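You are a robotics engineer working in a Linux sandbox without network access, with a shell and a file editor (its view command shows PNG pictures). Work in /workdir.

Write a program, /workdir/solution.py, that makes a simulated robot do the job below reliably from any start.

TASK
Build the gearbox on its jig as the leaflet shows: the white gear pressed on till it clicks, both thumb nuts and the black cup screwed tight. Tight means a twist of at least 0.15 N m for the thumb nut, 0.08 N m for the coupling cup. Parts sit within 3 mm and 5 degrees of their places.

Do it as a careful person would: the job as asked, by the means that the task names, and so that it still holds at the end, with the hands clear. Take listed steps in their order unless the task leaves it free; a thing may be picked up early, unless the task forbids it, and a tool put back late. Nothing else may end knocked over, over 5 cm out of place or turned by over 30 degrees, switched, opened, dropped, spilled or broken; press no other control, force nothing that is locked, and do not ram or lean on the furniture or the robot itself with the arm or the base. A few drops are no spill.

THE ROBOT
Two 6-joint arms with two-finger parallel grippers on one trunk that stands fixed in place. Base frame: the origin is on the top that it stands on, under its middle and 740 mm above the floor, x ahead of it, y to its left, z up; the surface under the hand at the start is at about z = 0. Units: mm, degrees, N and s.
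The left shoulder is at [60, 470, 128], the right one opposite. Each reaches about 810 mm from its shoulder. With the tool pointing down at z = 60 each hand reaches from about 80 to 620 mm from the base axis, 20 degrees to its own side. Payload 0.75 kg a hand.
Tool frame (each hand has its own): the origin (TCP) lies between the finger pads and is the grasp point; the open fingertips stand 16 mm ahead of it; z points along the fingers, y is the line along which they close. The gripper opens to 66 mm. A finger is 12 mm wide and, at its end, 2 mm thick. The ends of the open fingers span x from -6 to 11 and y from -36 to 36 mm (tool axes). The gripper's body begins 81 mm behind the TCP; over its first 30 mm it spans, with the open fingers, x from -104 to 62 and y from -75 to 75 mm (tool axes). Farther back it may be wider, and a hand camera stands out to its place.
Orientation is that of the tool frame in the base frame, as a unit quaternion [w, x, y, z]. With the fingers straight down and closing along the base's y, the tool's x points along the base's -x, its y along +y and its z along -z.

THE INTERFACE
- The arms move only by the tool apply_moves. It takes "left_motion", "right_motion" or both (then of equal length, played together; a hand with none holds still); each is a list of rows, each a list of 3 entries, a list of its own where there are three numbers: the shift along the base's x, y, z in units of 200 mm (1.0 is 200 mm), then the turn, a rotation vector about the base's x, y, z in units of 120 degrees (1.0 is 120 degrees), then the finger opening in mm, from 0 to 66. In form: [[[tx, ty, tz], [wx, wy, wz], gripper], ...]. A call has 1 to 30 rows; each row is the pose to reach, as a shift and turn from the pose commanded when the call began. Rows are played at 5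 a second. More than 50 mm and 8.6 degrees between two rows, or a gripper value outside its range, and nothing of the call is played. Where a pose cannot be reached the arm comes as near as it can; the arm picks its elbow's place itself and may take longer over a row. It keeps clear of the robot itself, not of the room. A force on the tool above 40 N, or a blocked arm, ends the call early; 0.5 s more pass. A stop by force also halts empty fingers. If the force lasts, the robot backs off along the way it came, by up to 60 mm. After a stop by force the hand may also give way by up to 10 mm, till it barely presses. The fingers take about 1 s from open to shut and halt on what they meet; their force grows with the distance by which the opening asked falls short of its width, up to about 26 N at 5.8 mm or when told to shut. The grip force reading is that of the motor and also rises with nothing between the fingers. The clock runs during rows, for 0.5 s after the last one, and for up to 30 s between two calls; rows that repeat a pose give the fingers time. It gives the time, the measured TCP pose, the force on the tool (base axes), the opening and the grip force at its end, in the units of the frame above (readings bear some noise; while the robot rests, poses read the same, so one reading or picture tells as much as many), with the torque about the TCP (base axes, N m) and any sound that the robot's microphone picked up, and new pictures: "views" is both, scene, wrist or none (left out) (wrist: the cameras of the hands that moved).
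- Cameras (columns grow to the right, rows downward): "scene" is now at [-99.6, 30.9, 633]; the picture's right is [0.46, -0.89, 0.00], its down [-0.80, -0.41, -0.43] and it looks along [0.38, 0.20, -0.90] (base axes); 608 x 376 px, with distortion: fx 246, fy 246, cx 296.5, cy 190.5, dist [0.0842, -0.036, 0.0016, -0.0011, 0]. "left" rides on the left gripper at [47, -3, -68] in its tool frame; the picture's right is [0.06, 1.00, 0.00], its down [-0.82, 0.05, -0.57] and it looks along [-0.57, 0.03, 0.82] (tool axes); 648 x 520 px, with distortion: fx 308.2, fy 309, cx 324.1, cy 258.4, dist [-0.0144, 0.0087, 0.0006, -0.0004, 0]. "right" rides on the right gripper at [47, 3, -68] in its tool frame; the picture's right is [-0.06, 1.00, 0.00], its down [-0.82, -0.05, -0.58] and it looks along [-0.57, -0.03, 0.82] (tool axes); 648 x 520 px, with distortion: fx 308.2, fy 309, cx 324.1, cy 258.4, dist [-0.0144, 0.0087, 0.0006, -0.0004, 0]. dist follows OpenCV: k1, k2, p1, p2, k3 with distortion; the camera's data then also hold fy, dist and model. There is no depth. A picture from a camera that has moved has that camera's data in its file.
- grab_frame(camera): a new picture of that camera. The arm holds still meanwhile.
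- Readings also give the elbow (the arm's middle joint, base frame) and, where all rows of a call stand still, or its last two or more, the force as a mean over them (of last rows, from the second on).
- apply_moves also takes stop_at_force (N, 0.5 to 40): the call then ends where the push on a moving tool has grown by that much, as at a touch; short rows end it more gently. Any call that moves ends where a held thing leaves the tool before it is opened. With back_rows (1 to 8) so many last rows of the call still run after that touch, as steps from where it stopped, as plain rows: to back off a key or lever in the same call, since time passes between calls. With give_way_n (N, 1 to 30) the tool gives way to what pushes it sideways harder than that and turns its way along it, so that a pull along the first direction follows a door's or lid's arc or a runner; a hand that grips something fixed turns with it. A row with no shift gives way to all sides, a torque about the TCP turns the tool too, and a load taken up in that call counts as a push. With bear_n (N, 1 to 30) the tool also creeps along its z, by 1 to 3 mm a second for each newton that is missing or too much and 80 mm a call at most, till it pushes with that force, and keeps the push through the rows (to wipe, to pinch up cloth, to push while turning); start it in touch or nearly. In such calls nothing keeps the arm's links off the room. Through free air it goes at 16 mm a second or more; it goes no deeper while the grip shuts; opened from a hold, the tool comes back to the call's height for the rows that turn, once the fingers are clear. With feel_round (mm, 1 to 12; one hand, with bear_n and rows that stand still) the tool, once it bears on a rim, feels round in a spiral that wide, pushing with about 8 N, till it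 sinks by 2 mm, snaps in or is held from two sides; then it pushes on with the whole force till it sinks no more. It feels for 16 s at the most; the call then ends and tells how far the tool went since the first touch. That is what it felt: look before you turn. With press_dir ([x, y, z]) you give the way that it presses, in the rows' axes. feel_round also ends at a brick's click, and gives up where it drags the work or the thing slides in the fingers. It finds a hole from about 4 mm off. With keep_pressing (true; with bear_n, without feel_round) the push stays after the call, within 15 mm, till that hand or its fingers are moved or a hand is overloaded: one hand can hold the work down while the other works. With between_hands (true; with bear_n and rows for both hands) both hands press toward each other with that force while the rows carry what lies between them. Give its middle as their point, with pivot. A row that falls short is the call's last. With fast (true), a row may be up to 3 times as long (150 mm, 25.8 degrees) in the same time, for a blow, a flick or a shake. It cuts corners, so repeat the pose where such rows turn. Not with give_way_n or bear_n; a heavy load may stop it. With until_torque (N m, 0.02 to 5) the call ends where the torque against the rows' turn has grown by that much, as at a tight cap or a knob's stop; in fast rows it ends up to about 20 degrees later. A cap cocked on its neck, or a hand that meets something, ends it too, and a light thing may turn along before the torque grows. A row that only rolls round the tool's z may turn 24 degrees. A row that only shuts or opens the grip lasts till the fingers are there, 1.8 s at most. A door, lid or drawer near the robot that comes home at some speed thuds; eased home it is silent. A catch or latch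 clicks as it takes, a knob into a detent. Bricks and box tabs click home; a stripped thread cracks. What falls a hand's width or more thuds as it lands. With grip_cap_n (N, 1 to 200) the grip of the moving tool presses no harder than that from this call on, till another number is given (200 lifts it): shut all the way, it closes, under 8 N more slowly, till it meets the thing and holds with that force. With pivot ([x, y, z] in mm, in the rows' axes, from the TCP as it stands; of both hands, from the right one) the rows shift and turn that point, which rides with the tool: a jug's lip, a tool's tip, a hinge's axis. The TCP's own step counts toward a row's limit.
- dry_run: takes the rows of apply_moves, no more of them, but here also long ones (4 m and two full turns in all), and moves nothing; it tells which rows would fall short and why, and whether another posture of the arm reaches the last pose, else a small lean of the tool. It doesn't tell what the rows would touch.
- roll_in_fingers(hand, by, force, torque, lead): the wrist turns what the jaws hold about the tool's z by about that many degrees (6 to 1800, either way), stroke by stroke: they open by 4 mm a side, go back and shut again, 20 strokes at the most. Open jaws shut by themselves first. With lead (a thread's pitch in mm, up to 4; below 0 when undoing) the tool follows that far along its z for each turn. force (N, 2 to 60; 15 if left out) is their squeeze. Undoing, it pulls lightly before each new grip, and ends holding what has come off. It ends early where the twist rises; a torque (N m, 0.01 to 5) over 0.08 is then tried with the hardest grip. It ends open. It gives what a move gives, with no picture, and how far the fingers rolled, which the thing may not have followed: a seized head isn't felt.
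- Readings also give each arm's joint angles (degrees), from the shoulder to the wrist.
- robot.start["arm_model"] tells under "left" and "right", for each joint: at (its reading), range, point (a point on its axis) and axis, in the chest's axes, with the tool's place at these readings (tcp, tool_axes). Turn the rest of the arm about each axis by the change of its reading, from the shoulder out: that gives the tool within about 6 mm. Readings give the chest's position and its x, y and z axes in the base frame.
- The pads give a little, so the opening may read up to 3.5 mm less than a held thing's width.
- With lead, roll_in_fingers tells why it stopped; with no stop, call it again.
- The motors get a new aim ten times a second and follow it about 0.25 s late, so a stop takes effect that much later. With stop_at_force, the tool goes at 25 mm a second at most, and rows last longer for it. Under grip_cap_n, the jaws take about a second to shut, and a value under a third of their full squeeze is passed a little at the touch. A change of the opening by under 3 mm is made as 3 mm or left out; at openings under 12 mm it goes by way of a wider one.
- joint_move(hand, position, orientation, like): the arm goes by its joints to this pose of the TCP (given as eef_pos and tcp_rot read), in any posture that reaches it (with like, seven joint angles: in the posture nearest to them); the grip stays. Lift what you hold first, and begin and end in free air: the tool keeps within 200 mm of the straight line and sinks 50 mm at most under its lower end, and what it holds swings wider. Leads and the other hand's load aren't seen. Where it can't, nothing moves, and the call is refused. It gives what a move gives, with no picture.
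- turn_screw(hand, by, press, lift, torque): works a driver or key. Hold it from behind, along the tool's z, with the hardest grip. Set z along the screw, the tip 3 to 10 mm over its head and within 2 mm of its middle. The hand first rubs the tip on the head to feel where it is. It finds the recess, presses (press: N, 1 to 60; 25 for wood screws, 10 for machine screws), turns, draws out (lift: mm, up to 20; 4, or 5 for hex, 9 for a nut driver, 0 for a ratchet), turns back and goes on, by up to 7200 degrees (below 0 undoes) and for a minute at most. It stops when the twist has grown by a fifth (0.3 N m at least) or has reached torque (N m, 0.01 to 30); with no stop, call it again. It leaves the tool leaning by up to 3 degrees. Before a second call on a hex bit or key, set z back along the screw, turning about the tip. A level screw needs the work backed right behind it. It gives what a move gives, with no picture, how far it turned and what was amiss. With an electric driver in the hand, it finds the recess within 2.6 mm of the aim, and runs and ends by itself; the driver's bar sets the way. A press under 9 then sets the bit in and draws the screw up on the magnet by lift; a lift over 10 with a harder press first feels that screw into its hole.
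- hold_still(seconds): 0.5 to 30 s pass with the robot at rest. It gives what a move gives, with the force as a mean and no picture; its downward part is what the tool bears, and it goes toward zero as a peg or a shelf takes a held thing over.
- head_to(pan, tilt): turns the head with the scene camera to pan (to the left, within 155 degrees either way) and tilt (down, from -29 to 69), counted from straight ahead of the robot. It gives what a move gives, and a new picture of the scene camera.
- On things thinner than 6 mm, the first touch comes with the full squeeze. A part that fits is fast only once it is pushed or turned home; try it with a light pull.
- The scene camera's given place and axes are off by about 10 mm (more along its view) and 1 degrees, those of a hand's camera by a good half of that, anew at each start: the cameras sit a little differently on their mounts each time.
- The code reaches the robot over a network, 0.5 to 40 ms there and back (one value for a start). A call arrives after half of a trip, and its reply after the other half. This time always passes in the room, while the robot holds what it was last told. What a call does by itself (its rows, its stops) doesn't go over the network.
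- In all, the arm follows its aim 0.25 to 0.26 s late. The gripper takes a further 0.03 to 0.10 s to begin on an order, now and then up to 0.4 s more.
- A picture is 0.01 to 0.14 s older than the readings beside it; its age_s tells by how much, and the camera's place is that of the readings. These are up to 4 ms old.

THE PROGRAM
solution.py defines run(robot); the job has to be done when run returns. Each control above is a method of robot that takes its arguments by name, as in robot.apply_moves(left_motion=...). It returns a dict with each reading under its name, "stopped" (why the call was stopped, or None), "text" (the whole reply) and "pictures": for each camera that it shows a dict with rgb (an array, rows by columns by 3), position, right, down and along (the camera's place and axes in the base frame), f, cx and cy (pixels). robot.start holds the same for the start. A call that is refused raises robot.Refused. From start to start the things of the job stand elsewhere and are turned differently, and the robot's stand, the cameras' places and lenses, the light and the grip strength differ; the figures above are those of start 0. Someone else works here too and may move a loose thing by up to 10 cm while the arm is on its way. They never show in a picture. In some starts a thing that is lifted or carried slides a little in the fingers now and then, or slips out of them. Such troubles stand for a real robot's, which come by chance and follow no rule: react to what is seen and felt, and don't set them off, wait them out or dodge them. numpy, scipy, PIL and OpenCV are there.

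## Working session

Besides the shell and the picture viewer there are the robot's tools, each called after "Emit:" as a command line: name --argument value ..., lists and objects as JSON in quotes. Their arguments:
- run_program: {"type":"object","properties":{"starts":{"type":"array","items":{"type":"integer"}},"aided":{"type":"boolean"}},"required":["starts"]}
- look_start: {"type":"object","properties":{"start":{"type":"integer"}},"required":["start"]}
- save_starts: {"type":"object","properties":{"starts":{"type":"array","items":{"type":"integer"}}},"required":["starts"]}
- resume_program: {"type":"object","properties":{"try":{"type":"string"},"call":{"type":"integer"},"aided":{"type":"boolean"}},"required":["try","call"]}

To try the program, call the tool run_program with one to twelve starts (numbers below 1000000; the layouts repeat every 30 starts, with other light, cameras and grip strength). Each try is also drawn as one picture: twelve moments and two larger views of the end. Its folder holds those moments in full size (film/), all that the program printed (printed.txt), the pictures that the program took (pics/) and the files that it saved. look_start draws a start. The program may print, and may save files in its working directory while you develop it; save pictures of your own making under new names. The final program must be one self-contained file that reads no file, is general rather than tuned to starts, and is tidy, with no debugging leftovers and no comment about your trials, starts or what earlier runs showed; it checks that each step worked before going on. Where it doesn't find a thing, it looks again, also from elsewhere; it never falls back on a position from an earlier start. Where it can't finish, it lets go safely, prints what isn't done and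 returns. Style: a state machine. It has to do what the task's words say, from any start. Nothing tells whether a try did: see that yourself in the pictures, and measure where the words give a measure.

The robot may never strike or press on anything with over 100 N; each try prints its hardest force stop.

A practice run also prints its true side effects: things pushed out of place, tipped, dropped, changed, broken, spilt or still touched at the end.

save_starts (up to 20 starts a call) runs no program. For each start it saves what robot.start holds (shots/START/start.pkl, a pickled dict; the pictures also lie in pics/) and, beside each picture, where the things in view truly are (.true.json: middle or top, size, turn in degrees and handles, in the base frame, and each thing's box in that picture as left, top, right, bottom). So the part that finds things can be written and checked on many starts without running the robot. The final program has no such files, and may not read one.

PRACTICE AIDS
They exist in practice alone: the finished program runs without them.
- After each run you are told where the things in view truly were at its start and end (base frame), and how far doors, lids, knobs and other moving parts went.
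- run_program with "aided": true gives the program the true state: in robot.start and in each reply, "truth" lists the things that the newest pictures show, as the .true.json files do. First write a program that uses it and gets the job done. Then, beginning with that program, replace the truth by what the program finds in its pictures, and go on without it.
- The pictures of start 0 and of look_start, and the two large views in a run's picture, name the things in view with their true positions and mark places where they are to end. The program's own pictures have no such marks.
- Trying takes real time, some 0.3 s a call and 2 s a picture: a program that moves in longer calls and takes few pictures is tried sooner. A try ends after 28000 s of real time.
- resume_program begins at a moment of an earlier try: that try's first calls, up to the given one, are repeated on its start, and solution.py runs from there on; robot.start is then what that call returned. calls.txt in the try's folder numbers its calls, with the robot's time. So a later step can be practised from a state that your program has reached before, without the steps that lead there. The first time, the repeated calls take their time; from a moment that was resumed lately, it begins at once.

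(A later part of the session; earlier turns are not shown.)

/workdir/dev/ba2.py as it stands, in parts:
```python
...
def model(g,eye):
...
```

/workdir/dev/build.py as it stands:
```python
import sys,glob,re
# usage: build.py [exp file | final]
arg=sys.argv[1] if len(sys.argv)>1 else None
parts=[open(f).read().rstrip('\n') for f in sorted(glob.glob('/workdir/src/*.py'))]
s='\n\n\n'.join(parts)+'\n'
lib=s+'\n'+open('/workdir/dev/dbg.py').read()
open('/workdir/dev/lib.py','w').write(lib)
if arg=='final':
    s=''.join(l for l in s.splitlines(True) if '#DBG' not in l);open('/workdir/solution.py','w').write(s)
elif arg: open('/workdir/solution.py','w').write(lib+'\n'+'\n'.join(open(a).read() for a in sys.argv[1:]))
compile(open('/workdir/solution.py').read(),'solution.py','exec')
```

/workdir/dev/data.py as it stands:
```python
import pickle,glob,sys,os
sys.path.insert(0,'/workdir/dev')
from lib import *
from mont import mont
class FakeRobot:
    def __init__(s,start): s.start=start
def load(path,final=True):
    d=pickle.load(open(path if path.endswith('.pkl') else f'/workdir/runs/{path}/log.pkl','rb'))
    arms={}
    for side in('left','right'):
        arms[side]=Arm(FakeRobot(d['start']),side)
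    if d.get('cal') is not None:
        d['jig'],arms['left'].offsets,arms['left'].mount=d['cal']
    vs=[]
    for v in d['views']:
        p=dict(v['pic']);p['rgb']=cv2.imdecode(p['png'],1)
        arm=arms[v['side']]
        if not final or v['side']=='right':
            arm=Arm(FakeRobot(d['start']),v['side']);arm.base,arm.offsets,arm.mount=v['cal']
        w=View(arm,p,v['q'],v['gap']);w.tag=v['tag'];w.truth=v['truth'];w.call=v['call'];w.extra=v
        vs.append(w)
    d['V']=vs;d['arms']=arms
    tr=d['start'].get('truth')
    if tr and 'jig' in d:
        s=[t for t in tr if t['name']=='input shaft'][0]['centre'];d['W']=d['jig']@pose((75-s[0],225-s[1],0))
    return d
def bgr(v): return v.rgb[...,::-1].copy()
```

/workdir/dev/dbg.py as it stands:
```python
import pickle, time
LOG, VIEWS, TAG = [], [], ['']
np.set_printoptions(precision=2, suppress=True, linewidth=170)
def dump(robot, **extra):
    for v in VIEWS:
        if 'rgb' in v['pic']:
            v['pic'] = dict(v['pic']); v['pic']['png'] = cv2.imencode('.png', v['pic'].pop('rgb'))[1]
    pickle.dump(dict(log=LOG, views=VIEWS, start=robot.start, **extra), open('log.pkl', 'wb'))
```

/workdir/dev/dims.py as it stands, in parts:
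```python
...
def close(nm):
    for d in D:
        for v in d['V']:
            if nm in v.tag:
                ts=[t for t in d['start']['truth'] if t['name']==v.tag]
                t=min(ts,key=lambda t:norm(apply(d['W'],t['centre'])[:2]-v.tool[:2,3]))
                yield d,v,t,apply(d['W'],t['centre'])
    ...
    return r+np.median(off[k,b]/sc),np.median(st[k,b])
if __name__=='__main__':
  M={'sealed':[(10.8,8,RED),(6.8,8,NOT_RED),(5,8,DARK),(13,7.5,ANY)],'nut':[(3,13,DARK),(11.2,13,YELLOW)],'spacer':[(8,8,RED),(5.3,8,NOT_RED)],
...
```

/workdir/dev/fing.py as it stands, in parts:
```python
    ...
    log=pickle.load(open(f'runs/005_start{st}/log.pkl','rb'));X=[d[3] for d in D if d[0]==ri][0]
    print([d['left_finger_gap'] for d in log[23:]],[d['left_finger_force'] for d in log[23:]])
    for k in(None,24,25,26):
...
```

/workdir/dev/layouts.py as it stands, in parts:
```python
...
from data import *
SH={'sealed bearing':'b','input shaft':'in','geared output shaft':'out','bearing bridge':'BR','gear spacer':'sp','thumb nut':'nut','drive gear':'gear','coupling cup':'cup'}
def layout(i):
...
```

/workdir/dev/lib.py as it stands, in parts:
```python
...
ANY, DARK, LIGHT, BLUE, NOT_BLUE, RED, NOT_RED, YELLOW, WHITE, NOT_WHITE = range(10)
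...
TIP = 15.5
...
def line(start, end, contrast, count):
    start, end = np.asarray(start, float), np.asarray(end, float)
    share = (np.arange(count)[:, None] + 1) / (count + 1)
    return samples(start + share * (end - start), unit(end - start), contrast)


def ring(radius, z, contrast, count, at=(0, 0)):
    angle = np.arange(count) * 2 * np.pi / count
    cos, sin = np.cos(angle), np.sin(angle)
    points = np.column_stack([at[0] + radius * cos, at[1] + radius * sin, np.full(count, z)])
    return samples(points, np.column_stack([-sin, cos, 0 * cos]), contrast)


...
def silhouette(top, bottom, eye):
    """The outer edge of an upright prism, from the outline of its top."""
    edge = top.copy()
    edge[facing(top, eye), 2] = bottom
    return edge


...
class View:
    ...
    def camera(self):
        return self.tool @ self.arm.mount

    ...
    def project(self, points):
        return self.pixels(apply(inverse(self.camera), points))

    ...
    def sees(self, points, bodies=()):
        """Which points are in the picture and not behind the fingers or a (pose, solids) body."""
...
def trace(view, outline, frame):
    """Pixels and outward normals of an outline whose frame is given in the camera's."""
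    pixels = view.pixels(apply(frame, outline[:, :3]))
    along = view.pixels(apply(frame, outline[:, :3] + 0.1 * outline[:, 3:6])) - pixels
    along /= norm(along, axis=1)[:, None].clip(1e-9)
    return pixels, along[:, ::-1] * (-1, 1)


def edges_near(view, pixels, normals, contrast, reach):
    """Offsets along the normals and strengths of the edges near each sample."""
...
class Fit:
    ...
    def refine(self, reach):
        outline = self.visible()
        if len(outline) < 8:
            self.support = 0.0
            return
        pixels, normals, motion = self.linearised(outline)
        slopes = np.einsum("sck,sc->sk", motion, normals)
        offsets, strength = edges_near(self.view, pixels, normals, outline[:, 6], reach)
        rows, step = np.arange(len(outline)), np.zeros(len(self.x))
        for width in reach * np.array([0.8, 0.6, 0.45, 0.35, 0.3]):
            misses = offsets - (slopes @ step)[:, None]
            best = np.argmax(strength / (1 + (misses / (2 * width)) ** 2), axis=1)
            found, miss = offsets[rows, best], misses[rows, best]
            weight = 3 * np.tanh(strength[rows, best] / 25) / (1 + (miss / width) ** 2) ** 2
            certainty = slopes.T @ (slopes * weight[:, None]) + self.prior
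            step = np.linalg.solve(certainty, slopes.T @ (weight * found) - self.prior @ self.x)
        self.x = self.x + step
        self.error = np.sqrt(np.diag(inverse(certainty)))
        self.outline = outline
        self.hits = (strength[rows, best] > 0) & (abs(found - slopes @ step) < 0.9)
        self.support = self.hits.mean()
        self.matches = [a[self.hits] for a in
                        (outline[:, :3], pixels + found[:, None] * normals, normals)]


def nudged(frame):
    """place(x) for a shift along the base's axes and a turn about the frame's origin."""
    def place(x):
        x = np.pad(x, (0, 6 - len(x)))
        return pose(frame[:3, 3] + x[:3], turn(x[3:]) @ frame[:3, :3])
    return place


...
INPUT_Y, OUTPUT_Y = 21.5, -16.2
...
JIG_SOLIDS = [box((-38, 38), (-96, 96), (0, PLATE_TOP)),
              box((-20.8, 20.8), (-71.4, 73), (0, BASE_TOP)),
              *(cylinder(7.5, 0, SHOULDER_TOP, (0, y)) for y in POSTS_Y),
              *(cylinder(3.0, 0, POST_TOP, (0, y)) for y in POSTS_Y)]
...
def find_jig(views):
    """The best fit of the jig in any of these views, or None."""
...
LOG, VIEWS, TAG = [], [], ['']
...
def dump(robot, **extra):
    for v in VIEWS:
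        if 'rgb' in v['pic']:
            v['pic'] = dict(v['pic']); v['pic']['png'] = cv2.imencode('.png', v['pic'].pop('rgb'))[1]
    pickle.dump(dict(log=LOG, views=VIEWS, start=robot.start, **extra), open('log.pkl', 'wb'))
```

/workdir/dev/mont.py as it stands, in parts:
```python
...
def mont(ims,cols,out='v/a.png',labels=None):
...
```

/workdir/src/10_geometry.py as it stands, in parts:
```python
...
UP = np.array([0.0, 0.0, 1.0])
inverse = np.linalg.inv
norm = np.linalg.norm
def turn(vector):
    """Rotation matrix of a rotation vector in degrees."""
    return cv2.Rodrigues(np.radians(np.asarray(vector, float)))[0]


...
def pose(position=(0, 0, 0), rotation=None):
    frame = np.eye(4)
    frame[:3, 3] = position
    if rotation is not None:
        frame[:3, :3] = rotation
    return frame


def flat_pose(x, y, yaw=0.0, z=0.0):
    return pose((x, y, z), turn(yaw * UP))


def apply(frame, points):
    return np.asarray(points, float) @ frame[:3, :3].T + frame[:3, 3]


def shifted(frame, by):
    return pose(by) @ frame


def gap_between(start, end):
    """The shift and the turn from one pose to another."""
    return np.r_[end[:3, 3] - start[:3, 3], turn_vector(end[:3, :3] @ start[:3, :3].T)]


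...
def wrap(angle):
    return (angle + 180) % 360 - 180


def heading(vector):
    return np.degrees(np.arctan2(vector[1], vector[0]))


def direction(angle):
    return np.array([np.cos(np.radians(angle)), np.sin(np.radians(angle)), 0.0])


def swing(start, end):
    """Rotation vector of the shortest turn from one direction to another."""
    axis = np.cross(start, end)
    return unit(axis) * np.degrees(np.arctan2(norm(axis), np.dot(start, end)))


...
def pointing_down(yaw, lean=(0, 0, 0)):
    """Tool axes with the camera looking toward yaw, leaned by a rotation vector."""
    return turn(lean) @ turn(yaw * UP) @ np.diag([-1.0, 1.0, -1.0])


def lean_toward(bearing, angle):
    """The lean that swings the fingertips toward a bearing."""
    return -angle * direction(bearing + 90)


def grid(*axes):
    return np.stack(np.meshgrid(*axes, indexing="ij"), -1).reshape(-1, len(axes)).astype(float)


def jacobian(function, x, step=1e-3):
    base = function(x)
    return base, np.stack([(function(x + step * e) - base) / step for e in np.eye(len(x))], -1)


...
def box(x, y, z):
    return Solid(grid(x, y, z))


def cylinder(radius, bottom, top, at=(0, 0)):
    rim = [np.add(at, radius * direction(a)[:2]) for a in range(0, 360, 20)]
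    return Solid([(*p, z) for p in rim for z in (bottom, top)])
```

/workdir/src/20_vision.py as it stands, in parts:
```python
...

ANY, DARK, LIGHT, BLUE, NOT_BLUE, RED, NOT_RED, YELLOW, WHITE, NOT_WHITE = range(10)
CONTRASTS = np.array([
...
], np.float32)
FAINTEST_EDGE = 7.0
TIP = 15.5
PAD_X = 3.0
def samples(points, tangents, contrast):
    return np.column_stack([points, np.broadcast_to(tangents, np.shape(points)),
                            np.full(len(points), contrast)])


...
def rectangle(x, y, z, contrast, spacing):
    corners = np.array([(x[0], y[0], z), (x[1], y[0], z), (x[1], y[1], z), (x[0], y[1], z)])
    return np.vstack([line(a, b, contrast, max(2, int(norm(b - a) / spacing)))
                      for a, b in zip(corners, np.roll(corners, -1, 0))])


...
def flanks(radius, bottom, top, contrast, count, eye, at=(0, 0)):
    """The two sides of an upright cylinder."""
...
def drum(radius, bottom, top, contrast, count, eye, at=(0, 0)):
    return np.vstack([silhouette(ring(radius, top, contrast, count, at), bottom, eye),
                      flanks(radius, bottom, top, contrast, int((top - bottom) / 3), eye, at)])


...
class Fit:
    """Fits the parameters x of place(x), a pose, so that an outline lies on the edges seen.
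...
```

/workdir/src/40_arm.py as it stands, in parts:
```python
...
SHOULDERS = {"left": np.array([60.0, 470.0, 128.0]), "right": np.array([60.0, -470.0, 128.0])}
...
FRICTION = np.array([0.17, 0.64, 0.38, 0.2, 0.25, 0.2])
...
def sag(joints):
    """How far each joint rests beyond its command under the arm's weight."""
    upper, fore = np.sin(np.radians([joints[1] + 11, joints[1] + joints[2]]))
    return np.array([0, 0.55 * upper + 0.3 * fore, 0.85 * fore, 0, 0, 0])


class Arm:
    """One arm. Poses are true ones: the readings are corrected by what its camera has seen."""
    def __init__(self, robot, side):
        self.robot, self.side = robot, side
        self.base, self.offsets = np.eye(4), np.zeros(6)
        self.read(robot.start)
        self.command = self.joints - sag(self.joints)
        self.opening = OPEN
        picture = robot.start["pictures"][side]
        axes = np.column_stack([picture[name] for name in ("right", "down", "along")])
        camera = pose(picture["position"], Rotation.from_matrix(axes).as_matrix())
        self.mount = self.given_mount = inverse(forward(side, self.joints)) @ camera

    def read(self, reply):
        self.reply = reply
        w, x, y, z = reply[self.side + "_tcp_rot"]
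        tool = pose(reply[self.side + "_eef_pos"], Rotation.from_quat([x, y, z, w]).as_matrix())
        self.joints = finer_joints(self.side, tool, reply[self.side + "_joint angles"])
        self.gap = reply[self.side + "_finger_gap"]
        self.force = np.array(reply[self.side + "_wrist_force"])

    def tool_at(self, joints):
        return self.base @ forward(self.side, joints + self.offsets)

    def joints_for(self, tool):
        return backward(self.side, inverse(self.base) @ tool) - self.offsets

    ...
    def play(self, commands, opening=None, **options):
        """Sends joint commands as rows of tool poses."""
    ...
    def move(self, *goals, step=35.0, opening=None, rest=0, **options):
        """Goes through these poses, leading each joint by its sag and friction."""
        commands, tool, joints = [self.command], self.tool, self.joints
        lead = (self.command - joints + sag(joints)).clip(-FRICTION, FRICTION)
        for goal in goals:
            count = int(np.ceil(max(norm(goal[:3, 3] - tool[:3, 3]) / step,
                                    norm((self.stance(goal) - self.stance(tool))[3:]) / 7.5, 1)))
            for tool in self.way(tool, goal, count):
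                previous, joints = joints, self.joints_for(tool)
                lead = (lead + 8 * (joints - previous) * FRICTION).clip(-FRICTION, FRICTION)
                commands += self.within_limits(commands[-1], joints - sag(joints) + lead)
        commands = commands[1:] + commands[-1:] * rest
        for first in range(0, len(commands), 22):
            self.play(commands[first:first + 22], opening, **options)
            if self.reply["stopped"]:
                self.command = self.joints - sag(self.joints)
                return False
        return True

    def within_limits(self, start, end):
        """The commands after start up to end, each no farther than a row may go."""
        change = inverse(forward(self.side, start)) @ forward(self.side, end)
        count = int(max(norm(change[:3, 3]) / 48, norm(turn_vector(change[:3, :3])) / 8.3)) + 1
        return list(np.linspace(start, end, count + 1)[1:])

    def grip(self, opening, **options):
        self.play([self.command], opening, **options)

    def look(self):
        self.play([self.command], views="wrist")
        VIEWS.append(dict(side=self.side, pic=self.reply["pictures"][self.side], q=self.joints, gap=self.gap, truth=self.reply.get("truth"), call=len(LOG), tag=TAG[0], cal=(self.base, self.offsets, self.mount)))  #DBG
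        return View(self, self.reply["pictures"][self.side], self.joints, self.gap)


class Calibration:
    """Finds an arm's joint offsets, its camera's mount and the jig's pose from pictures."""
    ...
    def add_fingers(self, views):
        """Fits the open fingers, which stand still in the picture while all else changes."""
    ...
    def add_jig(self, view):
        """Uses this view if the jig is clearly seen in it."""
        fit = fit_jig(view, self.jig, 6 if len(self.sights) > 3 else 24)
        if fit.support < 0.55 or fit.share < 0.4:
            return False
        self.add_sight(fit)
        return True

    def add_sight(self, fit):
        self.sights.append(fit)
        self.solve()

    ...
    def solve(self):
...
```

View /workdir/v/a.png

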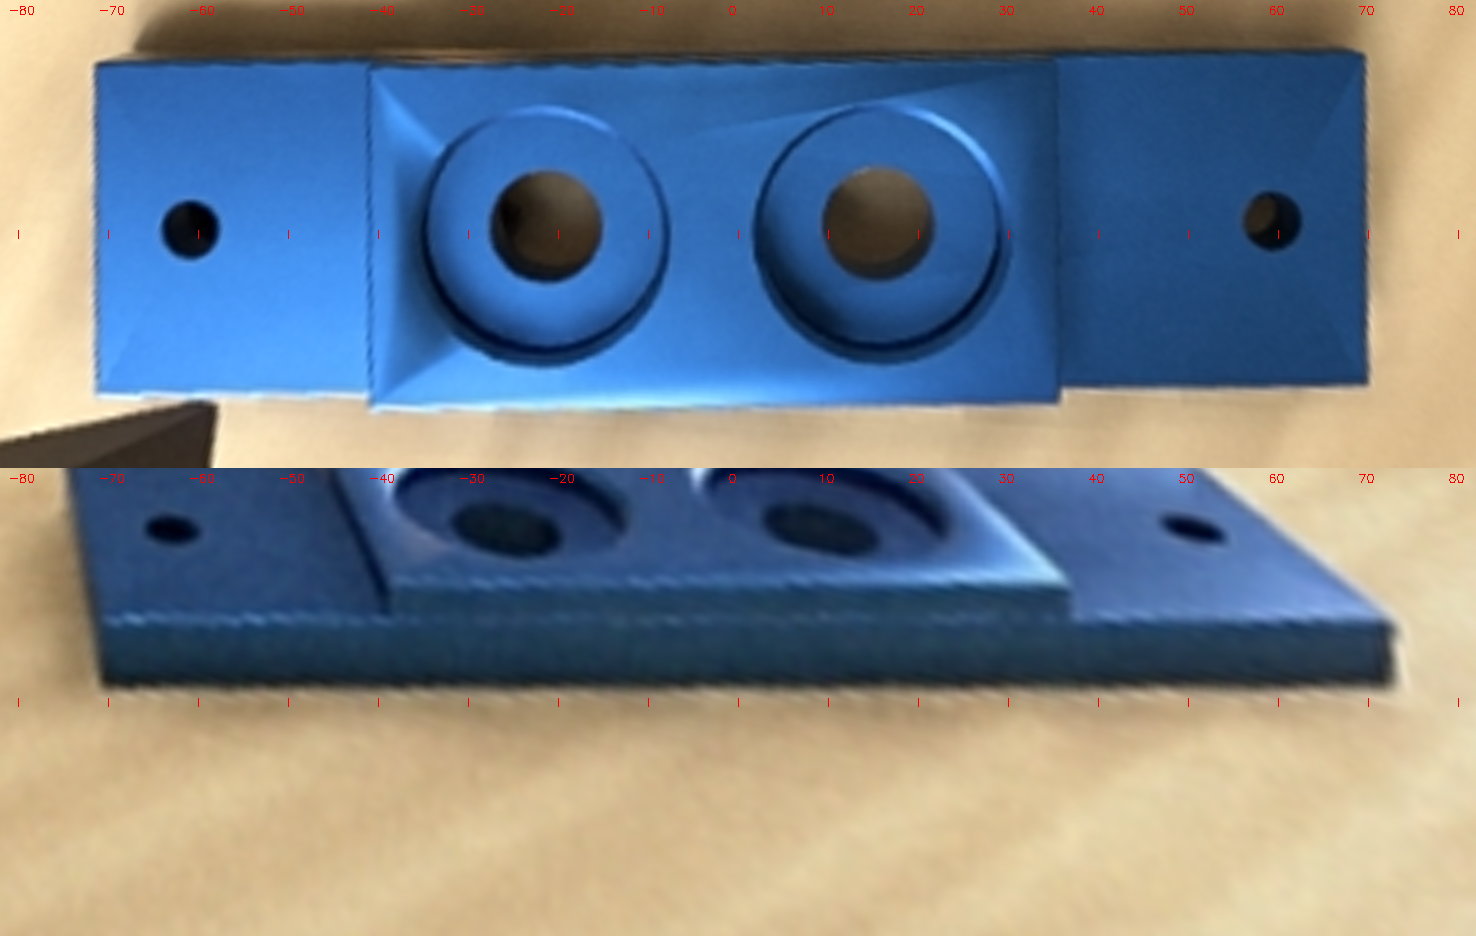

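```bash
cd /workdir && cat > dev/dimfit.py <<'EOF'
import sys;sys.path.insert(0,'dev')
from dims import *
def dimfit(items,model,p,solids=(),free=(0,1,5),iters=(3,2.5,2,1.5,1.5,1.5)):
    """items: [view,pose]; model(p,eye)->outline of fixed length"""
    p=np.array(p,float);free=list(free)
    for reach in iters:
        H=np.eye(len(p))*.2;g=np.zeros(len(p));keep=[];sup=[]
        for it in items:
            v,P=it;eye=apply(inverse(P),v.camera[:3,3]);o=model(p,eye);seen=v.sees(apply(P,o[:,:3]),[(P,solids)])
            def place(y):
                x=np.zeros(6);x[free]=y;return nudged(P)(x)
            px,Jm=jacobian(lambda y:v.project(apply(place(y[len(p):]),model(y[:len(p)],eye)[seen,:3])),np.r_[p,np.zeros(len(free))])
            nr=trace(v,o[seen],inverse(v.camera)@P)[1];S=np.einsum('sck,sc->sk',Jm,nr)
            off,st=edges_near(v,px,nr,o[seen,6],reach);b=(st/(1+(off/reach*1.5)**2)).argmax(1);k=np.arange(len(b));f=off[k,b]
            w=3*np.tanh(st[k,b]/25)/(1+(f/reach*2)**2)**2
            A=S.T@(S*w[:,None])+1e-3*np.eye(S.shape[1]);r=S.T@(w*f);n=len(p);Ci=inverse(A[n:,n:])
            H+=A[:n,:n]-A[:n,n:]@Ci@A[n:,:n];g+=r[:n]-A[:n,n:]@Ci@r[n:];keep.append((it,P,Ci,A[n:,:n],r[n:]));sup.append(((abs(f)<.9)&(st[k,b]>0)).mean())
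        dp=np.linalg.solve(H,g);p+=dp
        for it,P,Ci,B,r in keep:
            x=np.zeros(6);x[free]=Ci@(r-B@dp);it[1]=nudged(P)(x)
    print('p',p,'\nsd',np.sqrt(np.diag(inverse(H))),'\nsupport',np.array(sup));return p
def draw(v,o,P,half=60,sc=4,hits=None):
    px=v.project(apply(P,o[:,:3]));c=(px.min(0)+px.max(0))/2
    M=np.array([[sc,0,half*sc-c[0]*sc],[0,sc,half*sc-c[1]*sc]]);im=cv2.warpAffine(bgr(v),M,(int(2*half*sc),)*2,flags=cv2.INTER_CUBIC)
    for k,q in enumerate(px): cv2.circle(im,tuple(np.round((M@[*q,1])*8).astype(int)),10,(0,255,0) if hits is None or hits[k] else (0,0,255),-1,cv2.LINE_AA,3)
    return im[::-1,::-1]
def seen_views(nm,maxd):
    for d in D:
        for t in d['start']['truth']:
            if t['name']==nm and t['tilt']<5:
                P=d['W']@flat_pose(*t['centre'][:2],t['yaw'],t['foot_top_z'][0])
                for v in d['V']:
                    if norm(v.camera[:3,3]-P[:3,3])<maxd and v.sees(apply(P,grid((-30,30),(-15,15),(0,10)))).all(): yield [v,P]
if __name__=='__main__':
    def bridge(p,eye):
        hw,hl,zt,y0,y1,pi,po,zf,rh,yp,rp,rr=p
        return np.vstack([line((hw,-hl,zt),(hw,y0,zt),BLUE,6),line((hw,y0,12),(hw,y1,12),BLUE,12),line((hw,y1,zt),(hw,hl,zt),BLUE,6),line((hw,hl,zt),(-hw,hl,zt),BLUE,8),
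           line((-hw,hl,zt),(-hw,y1,zt),BLUE,6),line((-hw,y1,12),(-hw,y0,12),BLUE,12),line((-hw,y0,zt),(-hw,-hl,zt),BLUE,6),line((-hw,-hl,zt),(hw,-hl,zt),BLUE,8)]),np.vstack([
           line((hw,y1,12),(-hw,y1,12),ANY,8),line((hw,y0,12),(-hw,y0,12),ANY,8),*(ring(rh,zf,NOT_BLUE,20,(0,y)) for y in(pi,po)),*(ring(rr,12,ANY,24,(0,y)) for y in(pi,po)),*(ring(rp,zt,DARK,14,(0,y)) for y in(yp,-yp))])
    def bm(p,eye):
        a,b=bridge(p,eye);return np.vstack([silhouette(a,0,eye),b])
    it=[[v,P@flat_pose(0,0,90)] for v,P in seen_views('bearing bridge',290)]
    p=dimfit(it,bm,[19,72,8,-36.5,40,20.6,-17.1,7.5,6.5,61.4,3.3,13.7],[box((-18.5,18.5),(-71,71),(0,6.5))],free=(0,1,2,5))
    it.sort(key=lambda a:norm(a[0].camera[:3,3]-a[1][:3,3]))
    mont([draw(v,bm(p,apply(inverse(P),v.camera[:3,3])),P,190,2) for v,P in it[:2]],2)
EOF
python dev/dimfit.py
```

```text
p [ 20.71  79.4    7.98 -39.78  43.55  22.67 -18.76   8.13   6.86  67.62   3.47  15.07] 
sd [0.2  0.72 0.07 0.36 0.41 0.21 0.18 0.08 0.07 0.61 0.04 0.14] 
support [0.78 0.76 0.59 0.82 0.76 0.84 0.81 0.86 0.79 0.77 0.85 0.89 0.78]
```

View /workdir/v/a.png

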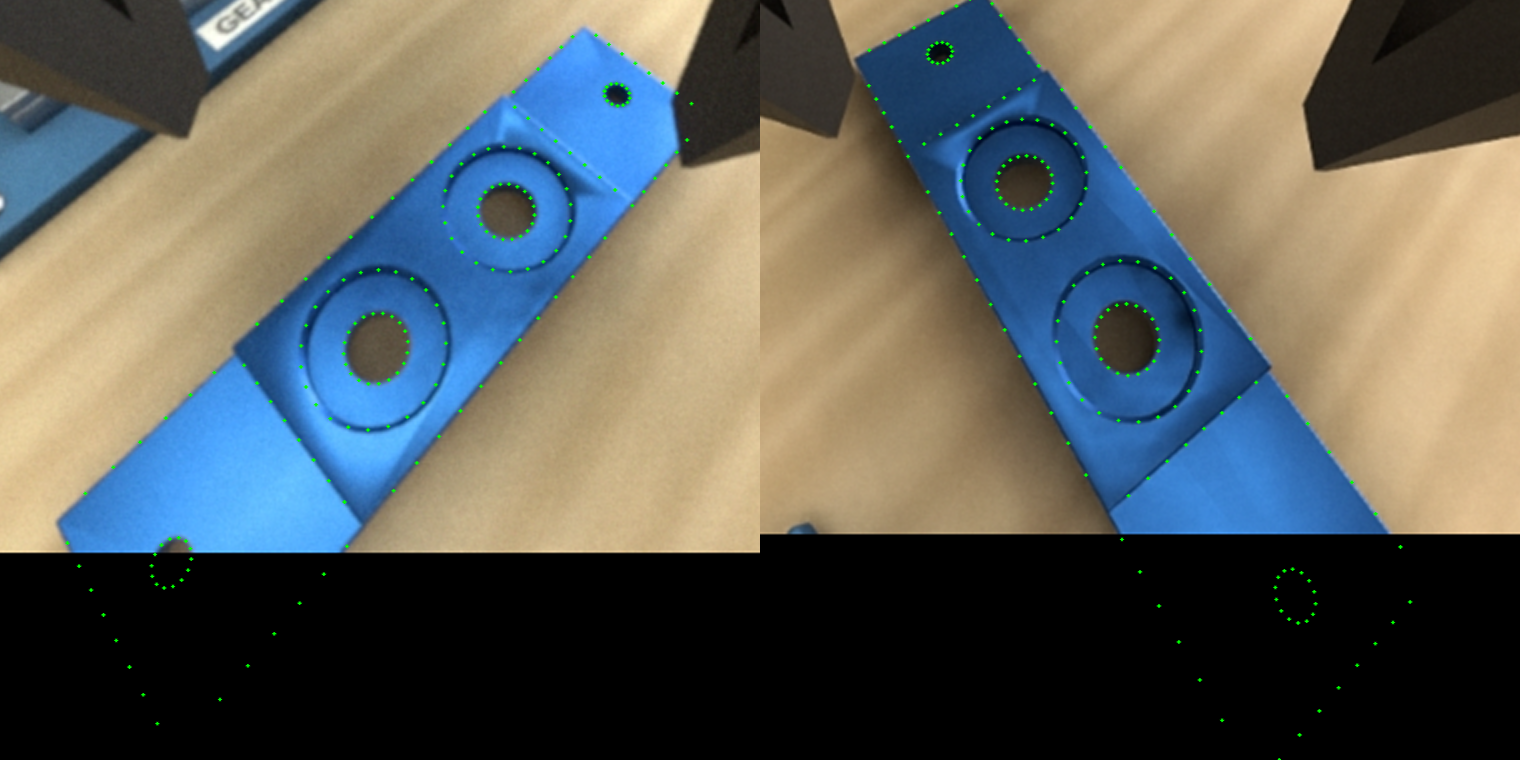

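```bash
cd /workdir && cat > src/35_parts.py <<'EOF'
# ---------------------------------------------------------------- the parts
# A part's frame lies under its middle. The bridge's y runs toward its shorter end.

BRIDGE_POCKETS_Y, BRIDGE_HOLE_Y, BRIDGE_BLOCK_Y = (20.6, -17.05), 61.4, (-36.1, 39.6)


def teeth(count, module, z, contrast):
    """The tips and flanks of a spur gear's teeth."""
    pitch = count * module / 2
    tooth = np.array([(pitch + module, 0, z, 0, 1, 0, contrast),
                      (pitch, -0.75 * module, z, 0.94, 0.34, 0, contrast),
                      (pitch, 0.75 * module, z, -0.94, 0.34, 0, contrast)])
    spins = [turn(UP * 360 * k / count) for k in range(count)]
    return np.vstack([samples(tooth[:, :3] @ s.T, tooth[:, 3:6] @ s.T, contrast) for s in spins])


def bearing_outline(eye):
    return np.vstack([ring(11.0, 8, RED, 48), ring(6.8, 8, NOT_RED, 32), ring(5.15, 7.9, DARK, 20)])


def spacer_outline(eye):
    return np.vstack([drum(8.0, 0, 8, RED, 40, eye), ring(5.05, 8, DULL, 24)])


def nut_outline(eye):
    return np.vstack([ring(3.15, 13, DARK, 24), drum(11.6, 0, 13, YELLOW, 48, eye)])


def gear_outline(eye):
    holes = [ring(2.4, 9, DARK, 10, 13 * direction(a)[:2]) for a in range(0, 360, 45)]
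    return np.vstack([ring(4.85, 9, DARK, 24), *holes])


def cup_outline(eye):
    rim = ring(9.8, 28, DARK, 48)
    return np.vstack([rim, ring(6.6, 28, DARK, 24), flanks(9.8, 8, 28, DARK, 6, eye)])


def input_shaft_outline(eye):
    return np.vstack([teeth(16, 1.25, 26, ANY), ring(3.6, 76, ANY, 20), flanks(4, 61, 75, GREY, 8, eye)])


def output_shaft_outline(eye):
    rim = teeth(44, 1.25, 24, DARK)
    rim[rim[:, :2] @ eye[:2] > 27.5**2, 2] = 14
    return np.vstack([rim, ring(4.85, 56, ANY, 20), flanks(4.85, 33, 55, LIGHT, 8, eye)])


def bridge_outline(eye):
    rim = rectangle((-18.9, 18.9), (-72, 72), 8, BLUE, 4)
    rim[(rim[:, 1] > BRIDGE_BLOCK_Y[0]) & (rim[:, 1] < BRIDGE_BLOCK_Y[1]), 2] = 12
    parts = [silhouette(rim, 0, eye)]
    parts += [line((-19, y, 12), (19, y, 12), ANY, 8) for y in BRIDGE_BLOCK_Y]
    parts += [ring(3.15, 8, DARK, 16, (0, y)) for y in (BRIDGE_HOLE_Y, -BRIDGE_HOLE_Y)]
    for y in BRIDGE_POCKETS_Y:
        parts += [ring(6.25, 8, ANY, 20, (0, y)), ring(13.7, 12, ANY, 24, (0, y))]
    return np.vstack(parts)


class Kind:
    """What is known of a kind of part. Its look repeats with each period of yaw."""

    def __init__(self, name, outline, solids, period, width, tips_at, held_at):
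        self.name, self.outline, self.solids, self.period = name, outline, solids, period
        self.width, self.tips_at, self.held_at = width, tips_at, held_at
        corners = np.vstack([solid.corners for solid in solids])
        self.radius, self.height = norm(corners[:, :2], axis=1).max(), corners[:, 2].max()


BEARING = Kind("bearing", bearing_outline, [cylinder(13, 0, 7.8)], 0, 26, 2.5, PAD_X)
SPACER = Kind("spacer", spacer_outline, [cylinder(7.8, 0, 7.8)], 0, 16, 2.5, PAD_X)
NUT = Kind("thumb nut", nut_outline, [cylinder(11.3, 0, 12.8)], 0, 23, 3, 0)
GEAR = Kind("white gear", gear_outline, [cylinder(20.5, 0, 8.8)], 45, 41, 2.5, PAD_X)
CUP = Kind("cup", cup_outline, [cylinder(9.5, 0, 27.8)], 0, 19, 10, 0)
INPUT_SHAFT = Kind("input shaft", input_shaft_outline,
                   [cylinder(8.4, 12, 25.8), cylinder(4.8, 0, 60), cylinder(3.4, 0, 75.8)], 22.5, 9.6, 42, PAD_X)
OUTPUT_SHAFT = Kind("output shaft", output_shaft_outline,
                    [cylinder(26.5, 14, 23.8), cylinder(4.6, 0, 55.8)], 360 / 44, 9.6, 35, PAD_X)
BRIDGE = Kind("bridge", bridge_outline, [box((-18.5, 18.5), (-71.5, 71.5), (0, 7.8))], 360, 38, 2.5, PAD_X)


def spun(frame):
    """place(x) for a shift along the base's axes, a spin about the part's axis and a tilt."""
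    def place(x):
        x = np.pad(x, (0, 6 - len(x)))
        return pose(frame[:3, 3] + x[[0, 1, 3]], turn((*x[4:], 0)) @ frame[:3, :3] @ turn(x[2] * UP))
    return place


def fit_part(view, kind, guess, slack, loose=(), bodies=()):
    """Fits a part near a guess. loose gives the spread of its height and tilt, if they are free."""
    span = np.linspace(-slack, slack, 2 * int(np.ceil(slack / 0.7)) + 1)
    starts = np.arange(0, kind.period, 7.5) if kind.period < 360 else []
    spins = np.arange(-4, 4.1, 1.0) if kind.period else [0]
    fits = [Fit(view, kind.outline, spun(guess @ flat_pose(0, 0, yaw)), [slack, slack, 10, *loose],
                (3, 2, 1.5), grid(span, span, spins), kind.solids, bodies) for yaw in list(starts) or [0]]
    return max(fits, key=lambda fit: fit.support)
EOF
python - <<'EOF'
p='/workdir/src/20_vision.py';s=open(p).read()
a=s.index('ANY, DARK');b=s.index('FAINTEST_EDGE =')
s=s[:a]+'''ANY, DARK, LIGHT, BLUE, NOT_BLUE, RED, NOT_RED, YELLOW, GREY, DULL = range(10)
CONTRASTS = np.array([
    [0, 0, 0], [0.5, 0.5, 0.3], [-0.5, -0.5, -0.3], [1.2, 0, -0.8], [-1.2, 0, 0.8],
    [-1.2, 1.2, 0.3], [1.2, -1.2, -0.3], [-0.4, -0.4, 1.5], [1.2, 0, -1.2], [1.2, -0.3, -0.3],
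], np.float32)
'''+s[b:]
open(p,'w').write(s)
EOF
python dev/build.py
cat >> dev/data.py <<'EOF'
KINDS={'sealed bearing':BEARING,'input shaft':INPUT_SHAFT,'geared output shaft':OUTPUT_SHAFT,'bearing bridge':BRIDGE,'gear spacer':SPACER,'thumb nut':NUT,'drive gear':GEAR,'coupling cup':CUP}
def draw(v,o,P,half=60,sc=4,hits=None,c=None):
    px=v.project(apply(P,o[:,:3]));c=(px.min(0)+px.max(0))/2 if c is None else c
    M=np.array([[sc,0,half*sc-c[0]*sc],[0,sc,half*sc-c[1]*sc]]);im=cv2.warpAffine(bgr(v),M,(int(2*half*sc),)*2,flags=cv2.INTER_CUBIC)
    for k,q in enumerate(px): cv2.circle(im,tuple(np.round((M@[*q,1])*8).astype(int)),8,(0,255,0) if hits is None or hits[k] else (0,0,255),-1,cv2.LINE_AA,3)
    return im[::-1,::-1].copy()
def drawfit(f,half=60,sc=3): return draw(f.view,f.outline,f.pose,half,sc,f.hits)
EOF
cat > /tmp/t.py <<'EOF'
import sys;sys.path.insert(0,'dev')
from dims import *
ims=[]
for nm,k in KINDS.items():
    out=[];t0=time.time();fs=[]
    for d,v,t,p in close(nm):
        if t['tilt']>5: continue
        P=d['W']@flat_pose(*t['centre'][:2],t['yaw']+90,t['foot_top_z'][0])
        f=fit_part(v,k,P,3);out.append([*f.x[:2],f.support,f.share]);fs.append(f)
    out=np.array(out);print(nm,len(out),np.median(out,0),out.std(0),out.min(0)[2],round((time.time()-t0)/len(out),2))
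    if k in(NUT,CUP,GEAR,INPUT_SHAFT,OUTPUT_SHAFT):
        fs.sort(key=lambda f:f.support);h=75 if k in(GEAR,OUTPUT_SHAFT) else 50;ims.append([drawfit(f,h,150/h) for f in (fs[0],fs[len(fs)//2])])
mont([i[0] for i in ims]+[i[1] for i in ims],5)
EOF
python /tmp/t.py
```

```text
sealed bearing 46 [-0.3  -0.04  0.98  1.  ] [0.57 0.55 0.08 0.  ] 0.47 0.01
input shaft 12 [-0.41  0.28  0.82  0.89] [0.31 0.37 0.07 0.01] 0.7333333333333333 0.09
geared output shaft 8 [-0.37 -0.07  0.76  1.  ] [0.63 0.32 0.07 0.01] 0.6547619047619048 0.12
bearing bridge 4 [-0.27 -0.07  0.77  0.9 ] [0.56 0.31 0.04 0.06] 0.6875 0.06
gear spacer 9 [ 0.11 -0.05  0.76  1.  ] [0.66 0.78 0.09 0.  ] 0.6323529411764706 0.01
thumb nut 18 [ 0.11 -0.3   0.73  1.  ] [0.49 0.47 0.05 0.  ] 0.6625 0.01
drive gear 8 [-0.16 -0.3   1.    1.  ] [0.4  0.59 0.06 0.  ] 0.8076923076923077 0.19
coupling cup 8 [-0.19  0.28  0.85  1.  ] [0.53 0.38 0.05 0.  ] 0.7738095238095238 0.01
```

View /workdir/v/a.png

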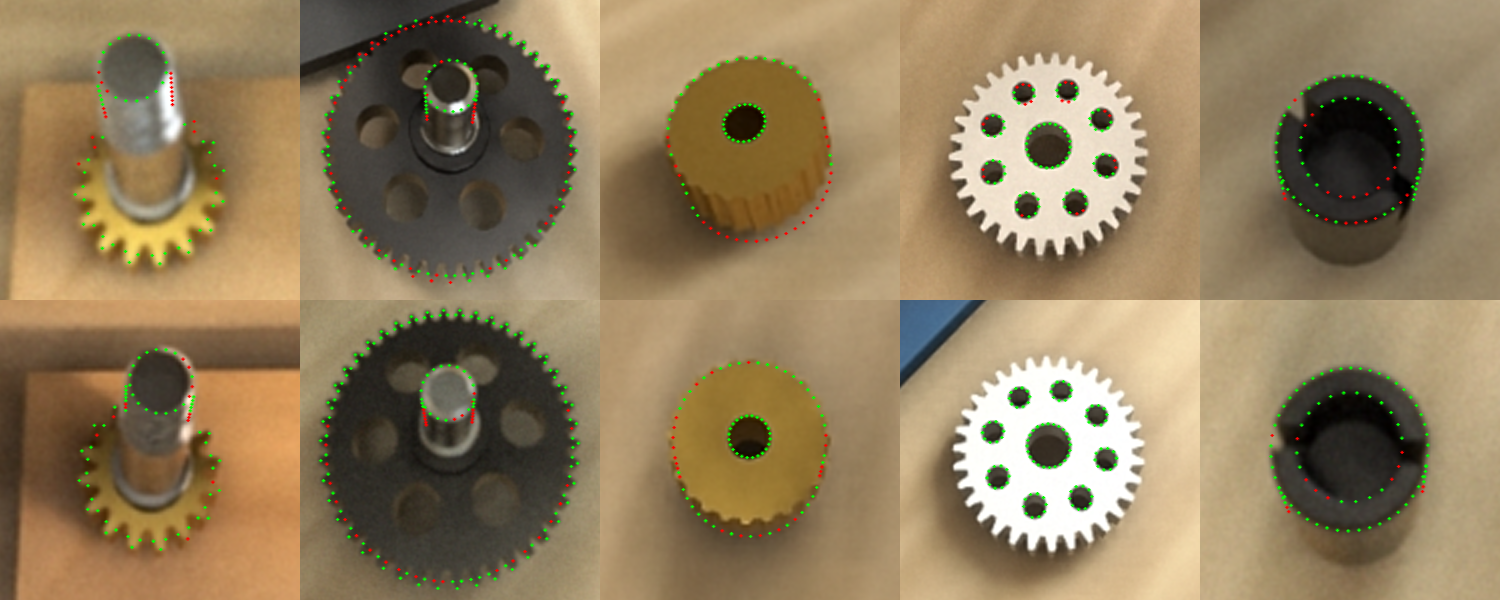

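```bash
cd /workdir && python - <<'EOF'
p='src/35_parts.py';s=open(p).read()
s=s.replace("drum(11.6, 0, 13, YELLOW","drum(11.6, 3, 13, YELLOW")
a=s.index('def spun(')
s=s[:a]+'''def spun(frame, about):
    """place(x) for a shift in x and y, a spin of the part, a shift in z and a tilt."""
    within = inverse(about) @ frame

    def place(x):
        x = np.pad(x, (0, 6 - len(x)))
        return about @ pose(x[[0, 1, 3]], turn((*x[4:], 0))) @ within @ flat_pose(0, 0, x[2])
    return place


def fit_part(view, kind, guess, spread, about=None, bodies=()):
    """Fits a part near a guess; spread is that of the parameters of spun."""
    about = pose(guess[:3, 3]) if about is None else about
    spans = [np.linspace(-s, s, 2 * int(np.ceil(s / 0.7)) + 1) for s in spread[:2]]
    trials = grid(*spans, np.linspace(-0.4, 0.4, 9) * spread[2] if kind.period else [0])
    yaws = np.arange(0, kind.period - 1, 7.5) if 0 < kind.period < 360 else [0]
    fits = [Fit(view, kind.outline, spun(guess @ flat_pose(0, 0, yaw), about), spread,
                (4, 3, 2, 1.5), trials, kind.solids, bodies) for yaw in yaws]
    return max(fits, key=lambda fit: fit.support)
'''
open(p,'w').write(s)
p='src/40_arm.py';s=open(p).read()
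s=s.replace('''        commands = commands[1:] + commands[-1:] * rest
''','''        last, end = commands[-2:]
        commands[-1:] = [last + share * (end - last) for share in (0.6, 0.88, 1)]
        commands = commands[1:] + commands[-1:] * rest
''')
s=s.replace('''    def grip(self, opening''','''    def shake_to(self, wanted, active, gain):
        """Sets these joints with a dying tremor, which leaves them clear of their friction."""
        centre = np.where(active, wanted - sag(wanted), self.command)
        tremor = [centre + active * (FRICTION + 0.4) * (-1) ** k * (1 - k / 7) for k in range(8)]
        self.play(self.within_limits(self.command, tremor[0]) + tremor[1:])
        self.command = centre + gain * active * (self.joints - wanted)

    def settle(self, goal, within=1.0, point=(0, 0, TIP), twist=1.0, tries=12):
        """Brings a point of the tool to where the goal has it, in the end by the wrist alone."""
        wanted, aim = self.joints_for(goal), apply(goal, point)

        def misses(joints):
            tool = self.tool_at(joints)
            return np.r_[apply(tool, point) - aim, gap_between(goal, tool)[3:]]
        for attempt in range(tries):
            miss, slopes = jacobian(misses, self.joints)
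            gain = 0.9 if attempt == 0 else 0.5
            if abs(miss[2]) > max(0.6, within * 0.6) or norm(miss[:2]) > 1.5 + within or norm(miss[3:5]) > 1:
                self.shake_to(wanted, np.ones(6, bool), gain)
            elif norm(miss[:2]) > within or abs(miss[5]) > twist:
                step = np.r_[0, 0, 0, np.linalg.solve(slopes[[0, 1, 5], 3:], -miss[[0, 1, 5]])]
                need = abs(step) * np.r_[norm(slopes[:2, :5], axis=0) / within, 1 / twist]
                self.shake_to(self.joints + step, need >= min(0.7, need.max()), 0.5)
            else:
                return True
        return False

    def grip(self, opening''')
open(p,'w').write(s)
EOF
cat > dev/exp_common.py <<'EOF'
KINDS={'sealed bearing':BEARING,'input shaft':INPUT_SHAFT,'geared output shaft':OUTPUT_SHAFT,'bearing bridge':BRIDGE,'gear spacer':SPACER,'thumb nut':NUT,'drive gear':GEAR,'coupling cup':CUP}
OUT=open('out.txt','w');STATES={}
def say(*a): print(f'[{len(LOG)+X.first}]',*[round(float(x),2) if isinstance(x,float) else x for x in a],file=OUT,flush=True)
class X: first=0
def begin(robot,state=None):
    X.robot=robot
    if state:
        s=pickle.load(open(state[0],'rb'))['states'][state[1]];X.first=state[1]
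        class Fake: start=s['start']
        L=X.L=Arm(Fake,'left');L.robot=robot;L.read(robot.start);X.start=s['start']
        L.offsets,L.mount,L.command,L.opening=s['arm'];X.jig,X.parts,X.placed,X.held=s['jig'],s['parts'],s['placed'],s['held'];return
    X.start=robot.start
    L=X.L=Arm(robot,'left');R=Arm(robot,'right');truth=robot.start['truth']
    R.move(shifted(R.tool,[0,0,20]),pose((330,-470,260),pointing_down(0)))
    views=[];TAG[0]='survey'
    for p,yaw,lean in [((330,380,320),-90,0),((320,200,320),-90,0),((400,250,270),0,0)]:
        L.move(pose(p,pointing_down(yaw,lean_toward(yaw,lean))));views.append(L.look())
    f=find_jig(views);cal=Calibration(L,flat_pose(*f.pose[:2,3],heading(f.pose[:3,0])));ok=cal.add_fingers(views);cal.add_sight(f)
    TAG[0]='jig';oks=[]
    for yaw,lean,side,dist in((40,-5,0,220),(0,14,-8,210),(-40,-10,10,215),(-90,8,0,200),(-90,-8,-10,240),(-130,14,8,225),(-170,0,0,215)):
        Rm=pointing_down(yaw,lean_toward(yaw,lean)+lean_toward(yaw+90,side))
        L.move(pose(apply(cal.jig,(0,0,20))-Rm@(L.mount[:3,3]+dist*np.array([-.25,0,.97])),Rm))
        views.append(L.look());oks.append(cal.add_jig(views[-1]))
    ok=cal.add_fingers(views)
    say('cal',ok,np.array(oks)*1,cal.miss,cal.x)
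    s=[t for t in truth if t['name']=='input shaft'][0]['centre'];W=cal.jig@pose((75-s[0],225-s[1],0));X.jig=cal.jig
    X.parts=[(t['name'],W@flat_pose(*t['centre'][:2],t['yaw']+90,t['foot_top_z'][0])) for t in truth if t['name'] in KINDS];X.placed=[];X.held=None
    mark('calibrated')
def mark(name):
    L=X.L;say('MARK',name)
    STATES[len(LOG)+X.first]=dict(start=X.start,arm=(L.offsets,L.mount,L.command.copy(),L.opening),jig=X.jig,parts=list(X.parts),placed=list(X.placed),held=X.held)
def finish():
    L=X.L;X.robot.start=X.start;dump(X.robot,cal=(X.jig,L.offsets,L.mount),states=STATES,first=X.first)
def at_height(T,z):
    T=T.copy();T[2,3]=max(z,T[2,3]);return T
def travel(T,z=135,**k):
    X.L.move(at_height(X.L.tool,z),at_height(T,z),T,**k)
def special(name,**k):
    L=X.L;r=getattr(X.robot,name)(**k);L.read(r);LOG.append(dict(side='left',cmd=L.command,q=L.joints,tool=L.tool,reply={a:b for a,b in r.items() if a!='pictures'}));L.command=L.joints-sag(L.joints);return r
def bodies(): return [(X.jig,JIG_SOLIDS)]+[(P,KINDS[n].solids) for n,P in X.placed]
def pick(name,**opts):
    L=X.L;kind=KINDS[name];i=[k for k,(n,P) in enumerate(X.parts) if n==name][0];P=X.parts.pop(i)[1];p=P[:3,3]
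    opening=min(kind.width+16,66);b=heading(p-SHOULDERS['left'])
    def room(yaw):
        tips=[p+s*(opening/2+3)*direction(yaw+90) for s in(1,-1)]
        return min(min(min(norm((t-Q[:3,3])[:2])-KINDS[n].radius for n,Q in X.parts+[('gear spacer',pose((0,0,0)))]),max(abs(apply(inverse(X.jig),t))[:2]-(38,96)),25) for t in tips)-abs(yaw-b)*.02
    yaw=max(b+np.arange(-90,91,15),key=room)
    if kind is BRIDGE:
        yaw=heading(P[:3,1])+180
        if abs(wrap(yaw-b))>160: yaw+=180
    Rm=pointing_down(yaw);TAG[0]='close '+name
    def grasp(P): return pose(P[:3,3]+UP*kind.tips_at-Rm@(kind.held_at,0,TIP),Rm)
    travel(shifted(grasp(P),UP*(kind.height-kind.tips_at+25)),opening=66)
    f=fit_part(L.look(),kind,P,[4,4,10],bodies=bodies());P=f.pose;G=grasp(P);say('pick',name,p,yaw,f.x,f.support)
    L.move(shifted(G,UP*(kind.height-kind.tips_at+6)),opening=opening,rest=2)
    L.settle(shifted(G,UP*(kind.height-kind.tips_at+4)),2.0)
    if kind.height-kind.tips_at>7: L.move(shifted(G,UP*3),step=8)
    ok=L.settle(G,0.7);say(' settled',ok,gap_between(G,L.tool));before=L.tool
    L.grip(0,**opts);L.grip(0);say(' gap',L.gap,L.reply['left_finger_force'],gap_between(before,L.tool))
    held=inverse(L.tool)@P;held[1,3]=0
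    L.move(shifted(L.tool,UP*25),step=8)
    X.held=(name,held);see_held()
def see_held():
    L=X.L;name,held=X.held;kind=KINDS[name];TAG[0]='held '+name;v=L.look()
    f=fit_part(v,kind,L.tool@held,[2,1,5,1,1,3],L.tool@pose((PAD_X,0,TIP-4)));X.held=(name,inverse(L.tool)@f.pose)
    VIEWS[-1]['held']=(name,held,X.held[1]);VIEWS[-1]['placed']=list(X.placed)
    say(' held',f.x,f.error,f.support,f.share,X.held[1][:3,3],X.held[1][:3,2]);return v
def dip(depth,lead=0.5):
    L=X.L;r=norm((L.tool[:3,3]-SHOULDERS['left'])[:2]);c=L.command.copy();e=np.eye(6)[1]
    c[1]=L.joints[1]-sag(L.joints)[1]+lead
    L.play([c+e*np.degrees(d/r) for d in np.linspace(0,depth,int(depth*1.2)+2)])
def rel(seat):
    return gap_between(seat,X.L.tool@X.held[1])
def tool_for(seat,h,yaw=-90):
    name,held=X.held
    if KINDS[name] is BRIDGE: return shifted(seat,UP*h)@inverse(held)
    Rm=pointing_down(yaw);Rm=turn(swing(Rm@held[:3,2],seat[:3,2]))@Rm
    return pose(apply(seat,(0,0,h))-Rm@held[:3,3],Rm)
def local_jig(v):
    name,held=X.held
    f=Fit(v,jig_outline,nudged(X.jig),[.7,.7,.4,.15,.15,.2],(3,2,1.5),None,JIG_SOLIDS,bodies()[1:]+[(v.tool@held,KINDS[name].solids)])
    say(' jig',f.x,f.error,f.support,f.count);return f.pose
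def approach(y,z,entry,yaw=-90):
    L=X.L;seat=X.jig@pose((0,y,z))
    travel(tool_for(seat,entry+10,yaw),max(135,110+X.held[1][2,3]))
    L.settle(tool_for(seat,entry+5,yaw),2.0)
    return local_jig(see_held())@pose((0,y,z))
def enter(seat,entry,offset=(0,0,0),depth=6,yaw=-90):
    L=X.L;n=len(LOG)
    ok=L.settle(shifted(tool_for(seat,entry+2,yaw),offset),0.3,X.held[1][:3,3],0.25 if 'bridge' in X.held[0] else 1.5)
    say(' over',ok,len(LOG)-n,rel(seat)[:5]-[0,0,entry,0,0],L.force)
    dip(depth);say(' dip ',rel(seat)[:5]-[0,0,entry,0,0],L.force,L.reply['stopped'],sounds())
def sounds():
    t=X.L.reply['text'];return [l for l in t.splitlines() if 'sound' in l.lower() or 'click' in l or 'thud' in l]
def release(seat,up=30):
    L=X.L;name=X.held[0];kind=KINDS[name]
    L.grip(kind.width+7);say(' open',L.gap,rel(seat)[:5],sounds());L.move(shifted(L.tool,UP*up),step=10);X.held=None
    TAG[0]='placed '+name;L.grip(66);v=L.look()
    f=fit_part(v,kind,seat,[2,2,5,3,4,4],bodies=bodies()[1:]);say(' placed',f.x,f.error,f.support)
    say(' truth',[(t['centre'],t['tilt'],t['foot_top_z']) for t in L.reply['truth'] if t['name']==name and norm(np.subtract(t['centre'],seat[:3,3])[:2])<40])
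    VIEWS[-1]['placed']=list(X.placed);VIEWS[-1]['seat']=(name,seat)
    X.placed.append((name,seat));mark(name)
EOF
cat > dev/exp1.py <<'EOF'
def run(robot):
    try:
        begin(robot);L=X.L
        for y in(OUTPUT_Y,INPUT_Y):
            pick('sealed bearing');seat=approach(y,16,4);mark('hover')
            if y>0:
                for off in[(.6,0,0),(0,1,0),(-1.4,0,0),(0,-2,0)]:
                    enter(seat,4,off);L.move(tool_for(seat,9),step=4);see_held()
            enter(seat,4);release(seat)
        for name,y in(('geared output shaft',OUTPUT_Y),('input shaft',INPUT_Y)):
            pick(name);seat=approach(y,15,9);mark('hover')
            enter(seat,9);L.move(tool_for(seat,0),step=2);say(' down',rel(seat),L.force);release(seat,40)
        print(L.reply['text'][:1500])
    finally: finish()
EOF
python dev/build.py dev/exp_common.py dev/exp1.py
```

```text
(no output)
```

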